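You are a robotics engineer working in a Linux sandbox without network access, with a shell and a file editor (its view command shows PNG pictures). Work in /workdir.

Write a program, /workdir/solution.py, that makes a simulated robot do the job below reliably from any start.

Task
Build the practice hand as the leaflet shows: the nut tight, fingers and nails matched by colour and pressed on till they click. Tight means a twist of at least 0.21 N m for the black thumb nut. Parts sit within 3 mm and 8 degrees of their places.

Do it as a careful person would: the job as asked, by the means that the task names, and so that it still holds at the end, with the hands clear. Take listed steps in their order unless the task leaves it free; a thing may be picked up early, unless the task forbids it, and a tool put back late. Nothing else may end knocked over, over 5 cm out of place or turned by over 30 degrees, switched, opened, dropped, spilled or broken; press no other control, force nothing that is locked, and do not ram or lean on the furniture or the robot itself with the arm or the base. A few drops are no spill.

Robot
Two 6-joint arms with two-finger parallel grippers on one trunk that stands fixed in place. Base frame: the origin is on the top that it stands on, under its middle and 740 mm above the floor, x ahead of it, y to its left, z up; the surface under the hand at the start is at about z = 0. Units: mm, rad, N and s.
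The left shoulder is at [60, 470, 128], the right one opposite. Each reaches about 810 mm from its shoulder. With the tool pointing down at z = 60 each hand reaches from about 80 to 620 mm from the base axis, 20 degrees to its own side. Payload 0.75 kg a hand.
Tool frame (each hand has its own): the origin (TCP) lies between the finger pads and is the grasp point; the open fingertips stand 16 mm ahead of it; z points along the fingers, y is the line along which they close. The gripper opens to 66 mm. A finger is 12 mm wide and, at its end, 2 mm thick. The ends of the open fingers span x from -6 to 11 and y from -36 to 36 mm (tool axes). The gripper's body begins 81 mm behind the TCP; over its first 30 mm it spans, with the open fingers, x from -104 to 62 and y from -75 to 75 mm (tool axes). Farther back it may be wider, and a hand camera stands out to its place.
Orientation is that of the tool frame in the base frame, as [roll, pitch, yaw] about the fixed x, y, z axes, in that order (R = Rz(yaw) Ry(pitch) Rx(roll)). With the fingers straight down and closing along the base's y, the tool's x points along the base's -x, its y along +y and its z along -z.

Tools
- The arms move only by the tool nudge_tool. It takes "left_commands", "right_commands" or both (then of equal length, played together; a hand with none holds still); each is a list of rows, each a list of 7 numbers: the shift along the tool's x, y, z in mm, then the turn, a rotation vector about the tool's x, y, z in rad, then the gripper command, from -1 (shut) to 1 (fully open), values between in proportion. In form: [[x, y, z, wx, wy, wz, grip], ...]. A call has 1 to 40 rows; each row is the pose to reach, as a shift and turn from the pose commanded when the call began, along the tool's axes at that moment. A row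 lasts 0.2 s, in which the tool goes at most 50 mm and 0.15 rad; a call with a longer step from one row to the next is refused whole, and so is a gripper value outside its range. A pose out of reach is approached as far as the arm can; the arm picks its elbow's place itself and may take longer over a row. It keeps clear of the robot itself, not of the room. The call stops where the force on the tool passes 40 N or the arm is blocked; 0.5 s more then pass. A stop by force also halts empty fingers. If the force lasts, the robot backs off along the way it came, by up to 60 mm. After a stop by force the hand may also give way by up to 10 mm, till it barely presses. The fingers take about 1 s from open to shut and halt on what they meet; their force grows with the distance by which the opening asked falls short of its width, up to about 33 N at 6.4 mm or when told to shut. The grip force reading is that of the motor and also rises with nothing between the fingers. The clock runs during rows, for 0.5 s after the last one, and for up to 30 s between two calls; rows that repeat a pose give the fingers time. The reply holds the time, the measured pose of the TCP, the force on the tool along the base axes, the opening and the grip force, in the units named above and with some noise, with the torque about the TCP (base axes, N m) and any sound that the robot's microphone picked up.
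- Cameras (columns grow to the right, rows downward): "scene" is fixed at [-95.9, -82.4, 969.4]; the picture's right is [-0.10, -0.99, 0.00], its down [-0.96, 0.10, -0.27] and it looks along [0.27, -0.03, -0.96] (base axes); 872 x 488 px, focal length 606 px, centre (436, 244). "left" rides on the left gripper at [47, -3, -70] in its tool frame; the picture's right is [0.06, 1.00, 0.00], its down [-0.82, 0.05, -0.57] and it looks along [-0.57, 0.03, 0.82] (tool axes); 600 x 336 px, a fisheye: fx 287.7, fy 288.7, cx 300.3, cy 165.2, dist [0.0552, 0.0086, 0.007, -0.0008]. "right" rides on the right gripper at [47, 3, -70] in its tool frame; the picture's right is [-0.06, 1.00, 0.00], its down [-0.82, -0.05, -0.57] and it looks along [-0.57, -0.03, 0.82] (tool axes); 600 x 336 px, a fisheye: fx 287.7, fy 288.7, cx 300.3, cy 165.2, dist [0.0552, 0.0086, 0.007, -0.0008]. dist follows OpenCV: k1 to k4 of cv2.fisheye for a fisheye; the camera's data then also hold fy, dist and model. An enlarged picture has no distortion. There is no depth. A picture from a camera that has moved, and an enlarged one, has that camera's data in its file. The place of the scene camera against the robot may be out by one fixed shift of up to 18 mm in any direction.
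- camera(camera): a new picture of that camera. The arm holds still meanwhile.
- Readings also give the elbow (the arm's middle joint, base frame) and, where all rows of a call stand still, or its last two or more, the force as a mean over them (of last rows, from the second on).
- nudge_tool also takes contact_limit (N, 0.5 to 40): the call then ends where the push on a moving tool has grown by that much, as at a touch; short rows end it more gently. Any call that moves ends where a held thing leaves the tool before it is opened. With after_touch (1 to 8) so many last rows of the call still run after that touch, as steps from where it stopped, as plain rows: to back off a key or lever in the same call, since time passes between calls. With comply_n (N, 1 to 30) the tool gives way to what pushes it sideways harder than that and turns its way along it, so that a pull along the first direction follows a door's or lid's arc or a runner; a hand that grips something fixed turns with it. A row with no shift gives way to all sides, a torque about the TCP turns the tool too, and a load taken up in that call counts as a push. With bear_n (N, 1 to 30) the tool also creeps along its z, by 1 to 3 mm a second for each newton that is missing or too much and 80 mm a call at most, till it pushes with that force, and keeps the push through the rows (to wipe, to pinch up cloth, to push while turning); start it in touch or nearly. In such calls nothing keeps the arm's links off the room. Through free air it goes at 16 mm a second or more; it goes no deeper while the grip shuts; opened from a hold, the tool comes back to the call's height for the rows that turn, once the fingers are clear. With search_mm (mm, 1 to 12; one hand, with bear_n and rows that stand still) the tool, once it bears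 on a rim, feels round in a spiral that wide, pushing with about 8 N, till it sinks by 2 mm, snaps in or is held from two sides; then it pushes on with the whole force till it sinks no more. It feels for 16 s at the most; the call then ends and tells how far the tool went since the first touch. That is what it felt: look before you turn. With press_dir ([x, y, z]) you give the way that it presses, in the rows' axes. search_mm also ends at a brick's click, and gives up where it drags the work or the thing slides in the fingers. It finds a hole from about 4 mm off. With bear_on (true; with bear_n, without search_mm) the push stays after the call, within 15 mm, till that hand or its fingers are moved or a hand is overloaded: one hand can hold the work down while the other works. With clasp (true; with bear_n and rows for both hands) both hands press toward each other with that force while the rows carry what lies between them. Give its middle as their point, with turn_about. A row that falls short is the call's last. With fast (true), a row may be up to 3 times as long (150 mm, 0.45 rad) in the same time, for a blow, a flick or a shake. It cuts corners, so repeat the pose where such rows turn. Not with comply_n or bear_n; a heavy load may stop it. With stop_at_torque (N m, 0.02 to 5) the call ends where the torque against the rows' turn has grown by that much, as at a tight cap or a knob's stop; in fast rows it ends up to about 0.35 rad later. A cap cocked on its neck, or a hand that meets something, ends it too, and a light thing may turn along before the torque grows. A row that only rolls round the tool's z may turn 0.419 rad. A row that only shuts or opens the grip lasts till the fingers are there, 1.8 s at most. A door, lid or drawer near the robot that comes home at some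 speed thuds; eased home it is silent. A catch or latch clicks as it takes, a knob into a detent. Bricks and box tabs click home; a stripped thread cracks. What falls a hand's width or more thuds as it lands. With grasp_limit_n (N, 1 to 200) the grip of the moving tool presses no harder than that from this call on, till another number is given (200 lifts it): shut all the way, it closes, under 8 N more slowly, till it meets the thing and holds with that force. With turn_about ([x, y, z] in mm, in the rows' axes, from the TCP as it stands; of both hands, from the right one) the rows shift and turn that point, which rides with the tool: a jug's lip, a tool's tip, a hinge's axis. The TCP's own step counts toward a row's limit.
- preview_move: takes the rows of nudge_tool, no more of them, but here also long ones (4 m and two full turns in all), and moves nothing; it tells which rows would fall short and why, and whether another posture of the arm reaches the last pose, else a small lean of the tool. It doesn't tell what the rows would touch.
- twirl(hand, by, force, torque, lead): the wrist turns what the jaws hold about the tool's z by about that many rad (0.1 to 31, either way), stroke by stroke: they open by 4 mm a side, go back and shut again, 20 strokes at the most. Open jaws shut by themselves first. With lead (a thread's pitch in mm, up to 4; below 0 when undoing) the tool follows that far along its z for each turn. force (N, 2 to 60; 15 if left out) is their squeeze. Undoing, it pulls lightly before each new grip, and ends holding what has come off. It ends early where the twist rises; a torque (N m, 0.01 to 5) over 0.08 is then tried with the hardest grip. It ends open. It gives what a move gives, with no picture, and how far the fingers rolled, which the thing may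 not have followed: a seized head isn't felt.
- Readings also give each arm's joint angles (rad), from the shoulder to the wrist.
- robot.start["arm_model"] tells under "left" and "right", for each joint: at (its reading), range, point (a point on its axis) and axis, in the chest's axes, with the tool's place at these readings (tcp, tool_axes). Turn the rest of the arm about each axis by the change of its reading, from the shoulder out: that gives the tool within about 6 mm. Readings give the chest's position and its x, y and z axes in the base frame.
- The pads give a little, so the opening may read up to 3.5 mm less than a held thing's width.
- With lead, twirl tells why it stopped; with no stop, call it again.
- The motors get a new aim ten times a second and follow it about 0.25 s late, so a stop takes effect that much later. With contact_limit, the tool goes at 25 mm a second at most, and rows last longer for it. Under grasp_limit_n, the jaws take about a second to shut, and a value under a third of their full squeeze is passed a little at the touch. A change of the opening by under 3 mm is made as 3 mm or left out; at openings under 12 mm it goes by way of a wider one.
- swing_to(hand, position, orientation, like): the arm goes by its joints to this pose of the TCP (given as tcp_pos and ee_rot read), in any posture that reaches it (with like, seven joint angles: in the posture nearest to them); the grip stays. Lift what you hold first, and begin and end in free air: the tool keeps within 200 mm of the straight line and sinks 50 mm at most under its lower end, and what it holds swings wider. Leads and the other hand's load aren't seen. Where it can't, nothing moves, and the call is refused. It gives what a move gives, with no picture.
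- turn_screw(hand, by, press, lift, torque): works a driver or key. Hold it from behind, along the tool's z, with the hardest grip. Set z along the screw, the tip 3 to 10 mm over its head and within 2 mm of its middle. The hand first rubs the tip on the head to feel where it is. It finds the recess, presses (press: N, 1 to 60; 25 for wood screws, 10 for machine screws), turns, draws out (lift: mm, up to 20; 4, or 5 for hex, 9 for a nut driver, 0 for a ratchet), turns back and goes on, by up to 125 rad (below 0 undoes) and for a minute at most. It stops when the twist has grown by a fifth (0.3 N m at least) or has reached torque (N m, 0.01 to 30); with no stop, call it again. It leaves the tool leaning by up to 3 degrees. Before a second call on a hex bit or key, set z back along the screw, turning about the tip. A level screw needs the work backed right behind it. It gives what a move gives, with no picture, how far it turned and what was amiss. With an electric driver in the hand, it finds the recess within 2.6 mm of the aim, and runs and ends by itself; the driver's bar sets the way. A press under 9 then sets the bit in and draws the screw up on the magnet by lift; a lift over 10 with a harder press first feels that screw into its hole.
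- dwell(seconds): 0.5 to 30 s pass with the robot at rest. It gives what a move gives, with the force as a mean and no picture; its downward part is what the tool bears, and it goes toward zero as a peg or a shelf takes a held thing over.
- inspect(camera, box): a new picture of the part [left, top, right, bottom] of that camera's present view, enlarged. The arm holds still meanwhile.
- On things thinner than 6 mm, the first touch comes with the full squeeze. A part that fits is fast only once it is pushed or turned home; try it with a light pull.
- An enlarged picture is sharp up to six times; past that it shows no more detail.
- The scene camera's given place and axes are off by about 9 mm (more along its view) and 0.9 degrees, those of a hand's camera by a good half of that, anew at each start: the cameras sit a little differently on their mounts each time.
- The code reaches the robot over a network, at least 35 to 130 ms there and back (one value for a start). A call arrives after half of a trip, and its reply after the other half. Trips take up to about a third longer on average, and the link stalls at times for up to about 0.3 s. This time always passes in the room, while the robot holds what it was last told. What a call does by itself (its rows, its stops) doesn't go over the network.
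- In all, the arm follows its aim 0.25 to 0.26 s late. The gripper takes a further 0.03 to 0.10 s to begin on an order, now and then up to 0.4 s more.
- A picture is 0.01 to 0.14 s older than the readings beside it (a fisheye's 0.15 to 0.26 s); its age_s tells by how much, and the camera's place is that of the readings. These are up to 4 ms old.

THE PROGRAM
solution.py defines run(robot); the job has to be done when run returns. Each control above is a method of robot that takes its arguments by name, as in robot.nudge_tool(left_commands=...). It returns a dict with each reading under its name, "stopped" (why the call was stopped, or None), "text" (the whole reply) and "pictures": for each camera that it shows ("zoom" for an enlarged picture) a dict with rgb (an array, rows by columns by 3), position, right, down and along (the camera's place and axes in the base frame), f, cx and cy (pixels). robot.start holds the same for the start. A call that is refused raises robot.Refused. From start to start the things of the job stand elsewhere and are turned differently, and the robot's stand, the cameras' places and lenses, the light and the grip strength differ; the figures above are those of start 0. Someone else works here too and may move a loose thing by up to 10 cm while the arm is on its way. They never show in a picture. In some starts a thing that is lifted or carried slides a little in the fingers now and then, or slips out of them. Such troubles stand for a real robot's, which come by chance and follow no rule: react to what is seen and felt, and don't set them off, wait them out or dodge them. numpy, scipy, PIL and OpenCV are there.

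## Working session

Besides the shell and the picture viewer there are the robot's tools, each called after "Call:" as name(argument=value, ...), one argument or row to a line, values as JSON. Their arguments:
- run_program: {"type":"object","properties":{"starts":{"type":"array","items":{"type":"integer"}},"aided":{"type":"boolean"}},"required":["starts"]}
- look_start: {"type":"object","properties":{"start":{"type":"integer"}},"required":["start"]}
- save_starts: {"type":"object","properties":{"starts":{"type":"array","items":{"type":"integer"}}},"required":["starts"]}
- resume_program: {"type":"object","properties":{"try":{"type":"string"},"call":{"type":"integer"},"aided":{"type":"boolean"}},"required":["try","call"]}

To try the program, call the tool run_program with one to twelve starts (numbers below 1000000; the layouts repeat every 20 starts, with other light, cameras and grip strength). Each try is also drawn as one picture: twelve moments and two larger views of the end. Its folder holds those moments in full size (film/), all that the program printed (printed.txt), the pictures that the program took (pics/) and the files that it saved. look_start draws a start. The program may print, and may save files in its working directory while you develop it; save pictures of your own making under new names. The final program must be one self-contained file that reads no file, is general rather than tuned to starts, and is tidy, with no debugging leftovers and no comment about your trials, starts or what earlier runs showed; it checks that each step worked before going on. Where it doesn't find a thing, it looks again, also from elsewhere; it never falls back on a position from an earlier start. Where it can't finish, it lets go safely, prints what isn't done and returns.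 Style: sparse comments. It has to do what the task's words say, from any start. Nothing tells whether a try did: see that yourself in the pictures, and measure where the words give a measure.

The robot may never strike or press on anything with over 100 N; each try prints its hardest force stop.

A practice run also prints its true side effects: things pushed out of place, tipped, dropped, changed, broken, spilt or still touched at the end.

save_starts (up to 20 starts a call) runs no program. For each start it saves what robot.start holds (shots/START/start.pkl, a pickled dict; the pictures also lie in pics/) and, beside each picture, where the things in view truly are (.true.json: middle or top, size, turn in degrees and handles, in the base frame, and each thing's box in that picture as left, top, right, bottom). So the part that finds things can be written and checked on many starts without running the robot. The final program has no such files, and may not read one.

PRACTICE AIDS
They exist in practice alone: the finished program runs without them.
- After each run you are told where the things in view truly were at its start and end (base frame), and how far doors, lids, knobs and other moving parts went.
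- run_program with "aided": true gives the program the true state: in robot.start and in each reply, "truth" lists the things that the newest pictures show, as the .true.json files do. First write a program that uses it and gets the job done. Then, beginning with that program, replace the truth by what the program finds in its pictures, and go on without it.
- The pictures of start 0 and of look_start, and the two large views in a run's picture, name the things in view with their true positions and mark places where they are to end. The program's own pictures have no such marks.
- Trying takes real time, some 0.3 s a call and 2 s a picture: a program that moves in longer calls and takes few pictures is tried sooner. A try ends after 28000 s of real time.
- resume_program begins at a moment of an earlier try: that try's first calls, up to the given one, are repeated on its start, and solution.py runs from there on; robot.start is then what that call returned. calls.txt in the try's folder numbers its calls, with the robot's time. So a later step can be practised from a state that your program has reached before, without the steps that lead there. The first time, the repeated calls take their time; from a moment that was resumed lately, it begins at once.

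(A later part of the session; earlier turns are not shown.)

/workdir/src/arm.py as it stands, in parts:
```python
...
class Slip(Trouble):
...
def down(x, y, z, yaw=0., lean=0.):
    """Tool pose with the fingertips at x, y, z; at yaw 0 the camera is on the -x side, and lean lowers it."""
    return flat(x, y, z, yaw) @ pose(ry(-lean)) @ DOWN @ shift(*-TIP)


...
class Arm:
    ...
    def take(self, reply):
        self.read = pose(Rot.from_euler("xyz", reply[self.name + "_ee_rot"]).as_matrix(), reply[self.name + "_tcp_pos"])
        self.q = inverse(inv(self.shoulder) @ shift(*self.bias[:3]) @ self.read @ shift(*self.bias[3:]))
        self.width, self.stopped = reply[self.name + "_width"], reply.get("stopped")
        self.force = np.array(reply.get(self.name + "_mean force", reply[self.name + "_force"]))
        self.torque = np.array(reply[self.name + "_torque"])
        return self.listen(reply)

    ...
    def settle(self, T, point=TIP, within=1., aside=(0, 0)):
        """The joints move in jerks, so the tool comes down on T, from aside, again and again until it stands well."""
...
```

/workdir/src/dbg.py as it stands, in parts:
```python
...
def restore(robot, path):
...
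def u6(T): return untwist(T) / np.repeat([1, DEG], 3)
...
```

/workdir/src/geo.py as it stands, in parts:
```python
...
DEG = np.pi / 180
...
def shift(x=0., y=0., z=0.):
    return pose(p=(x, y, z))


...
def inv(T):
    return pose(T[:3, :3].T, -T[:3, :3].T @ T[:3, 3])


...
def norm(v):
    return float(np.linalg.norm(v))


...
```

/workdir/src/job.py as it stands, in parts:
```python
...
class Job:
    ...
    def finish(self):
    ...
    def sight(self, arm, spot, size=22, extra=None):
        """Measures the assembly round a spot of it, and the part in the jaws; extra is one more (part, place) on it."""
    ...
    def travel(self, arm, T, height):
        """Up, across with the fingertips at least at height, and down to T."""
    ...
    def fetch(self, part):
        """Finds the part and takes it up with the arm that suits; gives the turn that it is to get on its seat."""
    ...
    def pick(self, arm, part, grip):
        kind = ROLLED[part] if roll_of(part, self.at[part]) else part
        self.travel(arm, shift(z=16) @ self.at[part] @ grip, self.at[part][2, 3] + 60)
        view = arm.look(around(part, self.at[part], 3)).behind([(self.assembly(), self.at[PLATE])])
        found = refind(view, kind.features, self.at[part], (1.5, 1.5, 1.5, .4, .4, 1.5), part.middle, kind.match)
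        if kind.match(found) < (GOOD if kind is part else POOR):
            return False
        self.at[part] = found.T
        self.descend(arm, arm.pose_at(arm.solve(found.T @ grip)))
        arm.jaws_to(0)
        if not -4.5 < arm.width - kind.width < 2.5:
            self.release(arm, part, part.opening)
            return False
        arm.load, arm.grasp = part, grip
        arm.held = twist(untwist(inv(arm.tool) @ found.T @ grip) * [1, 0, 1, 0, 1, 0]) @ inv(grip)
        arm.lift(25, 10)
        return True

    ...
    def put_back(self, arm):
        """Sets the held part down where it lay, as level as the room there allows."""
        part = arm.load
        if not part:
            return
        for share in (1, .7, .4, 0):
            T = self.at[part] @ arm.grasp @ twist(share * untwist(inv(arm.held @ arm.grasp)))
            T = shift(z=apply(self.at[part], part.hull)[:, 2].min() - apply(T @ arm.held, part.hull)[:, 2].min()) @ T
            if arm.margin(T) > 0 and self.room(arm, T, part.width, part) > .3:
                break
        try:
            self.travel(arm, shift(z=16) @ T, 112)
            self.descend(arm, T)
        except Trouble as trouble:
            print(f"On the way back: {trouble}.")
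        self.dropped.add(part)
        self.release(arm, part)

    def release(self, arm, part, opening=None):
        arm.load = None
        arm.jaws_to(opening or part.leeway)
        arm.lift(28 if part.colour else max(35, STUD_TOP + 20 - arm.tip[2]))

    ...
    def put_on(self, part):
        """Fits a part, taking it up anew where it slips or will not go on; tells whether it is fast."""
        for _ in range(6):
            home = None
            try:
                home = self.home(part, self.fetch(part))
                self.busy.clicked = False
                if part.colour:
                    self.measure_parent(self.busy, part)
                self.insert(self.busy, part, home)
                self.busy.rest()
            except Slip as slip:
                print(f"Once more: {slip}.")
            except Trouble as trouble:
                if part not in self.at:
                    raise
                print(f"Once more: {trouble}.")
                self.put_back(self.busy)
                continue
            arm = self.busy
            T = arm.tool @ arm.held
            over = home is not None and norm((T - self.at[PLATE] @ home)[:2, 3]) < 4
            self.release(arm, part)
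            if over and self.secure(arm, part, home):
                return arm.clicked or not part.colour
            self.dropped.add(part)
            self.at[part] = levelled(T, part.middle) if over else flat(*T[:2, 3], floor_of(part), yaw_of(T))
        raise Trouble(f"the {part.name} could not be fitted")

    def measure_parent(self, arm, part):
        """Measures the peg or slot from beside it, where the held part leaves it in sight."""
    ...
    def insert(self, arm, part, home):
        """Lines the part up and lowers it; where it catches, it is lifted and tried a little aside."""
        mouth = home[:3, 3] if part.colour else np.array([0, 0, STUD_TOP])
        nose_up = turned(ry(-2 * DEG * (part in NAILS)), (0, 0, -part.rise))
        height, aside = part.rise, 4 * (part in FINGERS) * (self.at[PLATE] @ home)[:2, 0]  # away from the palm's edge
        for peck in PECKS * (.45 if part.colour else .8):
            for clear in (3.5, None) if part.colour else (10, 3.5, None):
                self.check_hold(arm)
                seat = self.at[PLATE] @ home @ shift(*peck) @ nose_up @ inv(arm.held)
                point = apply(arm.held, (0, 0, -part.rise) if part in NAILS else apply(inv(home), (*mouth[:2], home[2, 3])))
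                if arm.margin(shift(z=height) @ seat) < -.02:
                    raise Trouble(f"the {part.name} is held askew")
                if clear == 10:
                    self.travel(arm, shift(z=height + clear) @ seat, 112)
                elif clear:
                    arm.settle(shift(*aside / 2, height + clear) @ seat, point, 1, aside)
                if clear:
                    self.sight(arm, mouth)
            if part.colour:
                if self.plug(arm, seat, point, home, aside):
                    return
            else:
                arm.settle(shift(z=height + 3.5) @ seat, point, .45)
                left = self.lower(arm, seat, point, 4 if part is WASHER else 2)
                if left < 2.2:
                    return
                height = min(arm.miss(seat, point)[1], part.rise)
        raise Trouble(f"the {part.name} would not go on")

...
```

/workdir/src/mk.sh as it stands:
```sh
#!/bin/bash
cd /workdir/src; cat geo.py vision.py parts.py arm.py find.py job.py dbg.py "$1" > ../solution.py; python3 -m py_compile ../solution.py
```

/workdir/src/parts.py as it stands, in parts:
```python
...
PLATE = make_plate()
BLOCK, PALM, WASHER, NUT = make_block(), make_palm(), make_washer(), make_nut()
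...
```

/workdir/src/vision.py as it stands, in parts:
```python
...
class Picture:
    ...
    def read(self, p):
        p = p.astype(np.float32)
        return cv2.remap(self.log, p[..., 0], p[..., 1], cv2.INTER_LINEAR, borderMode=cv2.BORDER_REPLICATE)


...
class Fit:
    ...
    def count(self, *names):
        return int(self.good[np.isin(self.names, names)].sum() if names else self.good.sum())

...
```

```bash
cd /workdir/runs; awk '/^== screw/{f=1} /^== blue_finger/{f=0} f' 060_start45/notes.txt | grep -E "nut \[|tighten|STOP|#" | cut -c1-330; echo; for r in 060_*; do echo $r; grep tighten $r/notes.txt | cut -c1-260; done; ls 060_start45; cat 060_start45/printed.txt
```

```text
  nut [69.85 -0.1  -0.05] 28.7 [353.29 -71.76]
  nut [68.97 -0.11 -0.04] 27.6 [353.34 -71.54]
  nut [67.77 -0.1  -0.04] 27.3 [353.3  -71.64]
  nut [66.52  0.11  0.04] 28.7 [353.09 -71.52]
  nut [65.68 -0.11 -0.04] 27.3 [353.31 -71.72]
  nut [64.35 -0.1  -0.04] 27.3 [353.03 -71.74]
  nut [63.28  0.11  0.04] 28.7 [353.17 -71.78]
STOP 286 nudge_tool stopped in row 33 (right hand): the torque grew by the amount asked; the commanded pose is now the measured on
  nut [62.79  0.11  0.04] 28.7 [353.   -71.74]
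tighten 0.275 friction 0.055 [ 0.17  0.2   0.27  0.21  0.26  0.26  0.3   0.28  0.25  0.23  0.22  0.19  0.17  0.17  0.14  0.11  0.06  0.05 -0.02  0.01  0.16  0.28  0.3   0.32  0.34 -0.01]
  nut [62.49  0.1   0.01] 28.7 [353.14 -71.81]
STOP 328 nudge_tool stopped in row 2 (right hand): the torque grew by the amount asked; the commanded pose is now the measured one
  nut [62.83  0.1   0.01] 28.7 [353.1  -71.89]
tighten 0.23 friction 0.055 [ 0.23  0.28  0.29  0.25  0.21  0.26  0.27  0.22  0.19  0.19  0.14  0.13  0.11  0.05  0.   -0.01  0.13  0.11  0.16  0.11  0.16  0.22  0.21  0.24  0.19  0.  ]
  nut [62.8   0.1   0.02] 28.7 [353.31 -72.12]
STOP 374 nudge_tool stopped in row 3 (right hand): the torque grew by the amount asked; the commanded pose is now the measured one
  nut [62.67  0.1   0.01] 28.7 [353.44 -71.96]
tighten 0.185 friction 0.055 [ 0.16  0.22  0.17  0.23  0.25  0.17  0.25  0.23  0.13  0.21  0.15  0.17  0.13  0.12  0.06 -0.04 -0.04  0.19  0.2   0.18  0.18  0.25  0.22  0.2   0.18  0.07]

060_start40
tighten 0.355 friction 0.05 [ 0.21  0.27  0.28  0.33  0.33  0.31  0.39  0.42 -0.01]
060_start41
060_start42
tighten 0.36 friction 0.065 [ 0.06 -0.01 -0.1   0.07  0.17  0.34  0.28  0.14  0.37  0.32  0.34  0.38  0.41  0.44  0.07]
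060_start43
tighten 0.345 friction 0.055 [ 0.08 -0.01  0.    0.16  0.11  0.23  0.25  0.26  0.3   0.34  0.37  0.38  0.42  0.01]
060_start44
tighten 0.36 friction 0.035 [ 0.18  0.26  0.23  0.28  0.27  0.29  0.3   0.29  0.28  0.26  0.2   0.2   0.18  0.17  0.1   0.14  0.07  0.02  0.02  0.21  0.29  0.41  0.38 -0.04]
060_start45
tighten 0.275 friction 0.055 [ 0.17  0.2   0.27  0.21  0.26  0.26  0.3   0.28  0.25  0.23  0.22  0.19  0.17  0.17  0.14  0.11  0.06  0.05 -0.02  0.01  0.16  0.28  0.3   0.32  0.34 -0.01]
tighten 0.23 friction 0.055 [ 0.23  0.28  0.29  0.25  0.21  0.26  0.27  0.22  0.19  0.19  0.14  0.13  0.11  0.05  0.   -0.01  0.13  0.11  0.16  0.11  0.16  0.22  0.21  0.24  0.19  0.  ]
tighten 0.185 friction 0.055 [ 0.16  0.22  0.17  0.23  0.25  0.17  0.25  0.23  0.13  0.21  0.15  0.17  0.13  0.12  0.06 -0.04 -0.04  0.19  0.2   0.18  0.18  0.25  0.22  0.2   0.18  0.07]
060_start46
tighten 0.34 friction 0.05 [ 0.13  0.07  0.04  0.04  0.09  0.1   0.22  0.09  0.15  0.22  0.14  0.27  0.15  0.22  0.28  0.27  0.28  0.34  0.34  0.37  0.34  0.38  0.4  -0.01]
060_start47
tighten 0.35 friction 0.07 [0.29 0.35 0.38 0.46 0.04]
060_start48
tighten 0.29000000000000004 friction 0.05 [ 0.01 -0.02 -0.01  0.1   0.15  0.25  0.25  0.27  0.21  0.28  0.31  0.37  0.17  0.13  0.2   0.19  0.21  0.25  0.24  0.24  0.2   0.18  0.23  0.2   0.19  0.  ]
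060_start50
tighten 0.3 friction 0.08 [ 0.28  0.3   0.27  0.21  0.21  0.21  0.18  0.15  0.08  0.06  0.04  0.   -0.06  0.02  0.09  0.2   0.33  0.43  0.17  0.25  0.16  0.23  0.27  0.21  0.29  0.07]
060_start51
tighten 0.41000000000000003 friction 0.06 [ 0.21  0.34  0.31  0.32  0.29  0.25  0.21  0.18  0.16  0.09  0.16  0.09  0.1   0.02  0.11  0.29  0.26  0.45  0.49 -0.03]
060_start79
tighten 0.34500000000000003 friction 0.05 [ 0.25  0.22  0.26  0.33  0.35  0.32  0.28  0.31  0.17  0.27  0.24  0.21  0.15  0.14  0.14  0.05  0.07  0.    0.07  0.19  0.38  0.33  0.39  0.4  -0.05]
calls.txt
film
film.png
log.pkl
notes.txt
ov
pics
printed.txt
solution.py
st_blue_finger.pkl
st_blue_nail.pkl
st_end.pkl
st_green_finger.pkl
st_green_nail.pkl
st_orange_finger.pkl
st_orange_nail.pkl
st_palm.pkl
st_pink_block.pkl
st_pink_finger.pkl
st_pink_nail.pkl
st_screw.pkl
st_straighten.pkl
st_thumb_nut.pkl
st_washer.pkl
st_yellow_finger.pkl
st_yellow_nail.pkl
Once more: the yellow finger slipped out.
The practice hand is built.
```

```bash
cd /workdir/src; python3 - <<'E'
s=open('job.py').read()
def rep(a,b):
    global s
    assert s.count(a)==1,a
    s=s.replace(a,b)
rep('''        arm.load, arm.grasp = part, grip
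''','''        arm.load, arm.grasp, arm.clicked = part, grip, False
''')
rep('''        """Sets the held part down where it lay, as level as the room there allows."""
        part = arm.load
        if not part:
            return
''','''        """Sets the held part down where it lay, as level as the room there allows; tells whether it got there."""
        part, arrived = arm.load, True
        if not part:
            return True
''')
rep('''            print(f"On the way back: {trouble}.")
        self.dropped.add(part)
        self.release(arm, part)
''','''            print(f"On the way back: {trouble}.")
            arrived = False
        self.dropped.add(part)
        self.release(arm, part)
        return arrived
''')
rep('''        for _ in range(6):
            home = None
            try:
                home = self.home(part, self.fetch(part))
                self.busy.clicked = False
                if part.colour:
                    self.measure_parent(self.busy, part)
                self.insert(self.busy, part, home)
''','''        for _ in range(9):
            turn = 0
            try:
                turn = self.fetch(part)
                if part.colour:
                    self.measure_parent(self.busy, part)
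                self.insert(self.busy, part, self.home(part, turn))
''')
rep('''                self.put_back(self.busy)
                continue
            arm = self.busy
            T = arm.tool @ arm.held
            over = home is not None and norm((T - self.at[PLATE] @ home)[:2, 3]) < 4
''','''                if self.put_back(self.busy):
                    continue
            arm, home = self.busy, self.home(part, turn)
            T = arm.tool @ arm.held
            over = norm((T - self.at[PLATE] @ home)[:2, 3]) < (4 if part.colour else 20)
''')
rep('''            for clear in (3.5, None) if part.colour else (10, 3.5, None):
''','''            for clear in (3.5, None) if part.colour else (12, 5.5, None):
''')
rep('''                if clear == 10:
                    self.travel(arm, shift(z=height + clear) @ seat, 112)
                elif clear:
                    arm.settle(shift(*aside / 2, height + clear) @ seat, point, 1, aside)
                if clear:
                    self.sight(arm, mouth)
''','''                if clear == 12:
                    self.travel(arm, shift(z=height + clear) @ seat, 112)
                if clear:
                    arm.settle(shift(*aside / 2, height + clear) @ seat, point, max(clear / 4, 1), aside)
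                    self.sight(arm, mouth)
''')
rep('''                arm.settle(shift(z=height + 3.5) @ seat, point, .45)
''','''                arm.settle(shift(z=height + 5.5) @ seat, point, .45)
''')
open('job.py','w').write(s)
E
grep -n "def insert" -A32 job.py; cat > t_was.py <<'E'
def test(robot):
    import glob
    job = restore(robot, glob.glob('/workdir/runs/060_start%s/st_washer.pkl' % open('/workdir/src/which').read().strip())[0])
    print(job.put_on(WASHER))
    job.finish()
E
```

```text
455:    def insert(self, arm, part, home):
456-        """Lines the part up and lowers it; where it catches, it is lifted and tried a little aside."""
457-        mouth = home[:3, 3] if part.colour else np.array([0, 0, STUD_TOP])
458-        nose_up = turned(ry(-2 * DEG * (part in NAILS)), (0, 0, -part.rise))
459-        height, aside = part.rise, 4 * (part in FINGERS) * (self.at[PLATE] @ home)[:2, 0]  # away from the palm's edge
460-        for peck in PECKS * (.45 if part.colour else .8):
461-            for clear in (3.5, None) if part.colour else (12, 5.5, None):
462-                self.check_hold(arm)
463-                seat = self.at[PLATE] @ home @ shift(*peck) @ nose_up @ inv(arm.held)
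464-                point = apply(arm.held, (0, 0, -part.rise) if part in NAILS else apply(inv(home), (*mouth[:2], home[2, 3])))
465-                if arm.margin(shift(z=height) @ seat) < -.02:
466-                    raise Trouble(f"the {part.name} is held askew")
467-                if clear == 12:
468-                    self.travel(arm, shift(z=height + clear) @ seat, 112)
469-                if clear:
470-                    arm.settle(shift(*aside / 2, height + clear) @ seat, point, max(clear / 4, 1), aside)
471-                    self.sight(arm, mouth)
472-            if part.colour:
473-                if self.plug(arm, seat, point, home, aside):
474-                    return
475-            else:
476-                arm.settle(shift(z=height + 5.5) @ seat, point, .45)
477-                left = self.lower(arm, seat, point, 4 if part is WASHER else 2)
478-                if left < 2.2:
479-                    return
480-                height = min(arm.miss(seat, point)[1], part.rise)
481-        raise Trouble(f"the {part.name} would not go on")
482-
483-    def lower(self, arm, seat, point, until):
484-        """Down the stud with a light push, wriggling where it catches; gives how far it stays over until."""
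485-        stalls, last, trim, rise = 0, np.inf, np.zeros(2), arm.load.rise
486-        while True:
487-            miss = apply(arm.tool, point) - apply(seat, point)
```

```bash
cd /workdir/src; rm -f t_was.py; cat > t_seat.py <<'E'
def test(robot):
    job = restore(robot, '/workdir/runs/060_start41/st_washer.pkl')
    a = job.left; a.take(robot.start); a.aim = a.q + a.slack.mean(0); a.adrift = True; a.grip = -1.; a.squeeze = 15
    a.held = inv(down(0, 0, .5, np.pi, -25 * DEG)); job.busy = a
    real = job.fetch
    def once(part):
        job.fetch = real
        raise Slip('test')
    job.fetch = once
    print(job.put_on(WASHER), u6(job.built[WASHER]))
    job.todo.remove(WASHER)
    print(job.put_on(NUT), u6(job.built[NUT]))
    job.finish()
E
./mk.sh t_seat.py; sed -n 190,194p ../runs/060_start41/calls.txt | cut -c1-200
```

```text
190 337.1 s nudge_tool
191 339.7 s nudge_tool
192 341.2 s nudge_tool
193 342.9 s nudge_tool
194 344.3 s nudge_tool
```

Call:
resume_program(
  try="060_start41",
  call=192,
)

```text
start 41: the program ran to its end; ended at 436 s after 58 calls; force stops 0; side effects: none; picture: runs/061_start41/film.png
truly, at the start (base frame, mm): black trainer plate middle [245.0, -46.0, 44.0], turned -91.0 degrees; pink wrist block middle [135.0, 216.0, 18.0], turned -104.0 degrees; practice palm middle [294.0, 172.0, 19.0], turned -91.0 degrees; wrist washer middle [250.0, 89.0, 17.0], turned -91.0 degrees; black thumb nut middle [180.0, 90.0, 16.0], turned -91.0 degrees; practice thumb middle [296.0, -205.0, 16.0], turned 57.0 degrees; index finger middle [140.0, -209.0, 16.0], turned 23.0 degrees; middle finger middle [348.0, -219.0, 16.0], turned 7.0 degrees; ring finger middle [191.0, -212.0, 16.0], turned -9.0 degrees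; little finger middle [244.0, -205.0, 16.0], turned -25.0 degrees; blue false nail middle [191.0, -308.0, 22.0], turned 57.0 degrees; green false nail middle [345.0, -310.0, 22.0], turned 23.0 degrees; yellow false nail middle [241.0, -307.0, 22.0], turned 7.0 degrees; orange false nail middle [294.0, -308.0, 22.0], turned -9.0 degrees; pink false nail middle [139.0, -306.0, 22.0], turned -25.0 degrees; teal face towel middle [375.0, 419.0, 22.0], its own corners [[468.0, 491.0, 5.0], [379.0, 390.0, 3.0], [439.0, 387.0, 14.0], [277.0, 532.0, 3.0]], 24% lying open
truly, at the end (base frame, mm): black trainer plate middle [245.0, -46.0, 44.0], turned -91.0 degrees; pink wrist block middle [310.0, -48.0, 28.0], turned 89.0 degrees; practice palm middle [278.0, -39.0, 49.0], turned -91.0 degrees; wrist washer middle [329.0, -47.0, 61.0], turned -128.0 degrees; black thumb nut middle [329.0, -47.0, 77.0], turned -76.0 degrees; practice thumb middle [296.0, -205.0, 16.0], turned 57.0 degrees; index finger middle [140.0, -210.0, 16.0], turned 23.0 degrees; middle finger middle [348.0, -219.0, 16.0], turned 7.0 degrees; ring finger middle [191.0, -212.0, 16.0], turned -9.0 degrees; little finger middle [244.0, -205.0, 16.0], turned -25.0 degrees; blue false nail middle [191.0, -308.0, 22.0], turned 57.0 degrees; green false nail middle [345.0, -310.0, 22.0], turned 23.0 degrees; yellow false nail middle [241.0, -307.0, 22.0], turned 7.0 degrees; orange false nail middle [294.0, -308.0, 22.0], turned -9.0 degrees; pink false nail middle [139.0, -306.0, 22.0], turned -25.0 degrees; teal face towel middle [375.0, 419.0, 22.0], its own corners [[468.0, 491.0, 5.0], [379.0, 390.0, 3.0], [439.0, 387.0, 14.0], [277.0, 532.0, 3.0]], 24% lying open
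Once more: test.
True [ 0.01  0.61 60.    0.    0.    0.12]
True [ 0.34  0.36 69.5   0.    0.   15.11]
```

```bash
cd /workdir/runs; grep -E "settle|lower|offset|picked" 061_start41/notes.txt | cut -c1-120; cd ../src; for f in geo vision parts arm find job; do cp $f.py ${f}_v10.py; done; ./mk.sh t_none.py
```

```text
offset washer [ 0.01  0.61  0.47 -0.31 -0.04  0.12] clicked False
  settle True 3 [0.56 0.54] [-0.07 -0.12  0.08] [[-2, -30, -12, -4, -5, 4], [2, -2, 0, 0, 4, 9]]
picked thumb nut left width 28.8 tip in part [-0.96  0.92  6.25] tilt 24.6 camera x 0.64
  settle True 3 [ 1.18 -0.62] [ 0.31 -0.04  0.12] [[-3, -32, -14, -3, -3, 0], [1, -5, -4, 1, 6, 6]]
  settle True 2 [0.74 0.17] [-0.16  0.03 -0.05] [[-2, -32, -14, -1, -1, -2], [2, -7, -5, 4, 7, 5]]
  settle True 5 [ 0.35 -1.34] [-0.1  0.   0.1] [[-2, -34, -14, -2, -1, -2], [2, -9, -4, 3, 7, 5]]
  lower -1.2 [-0.24 -4.08 13.5 ]
offset thumb nut [ 0.42  0.26  0.8  -0.45 -1.04  0.11] clicked False
```

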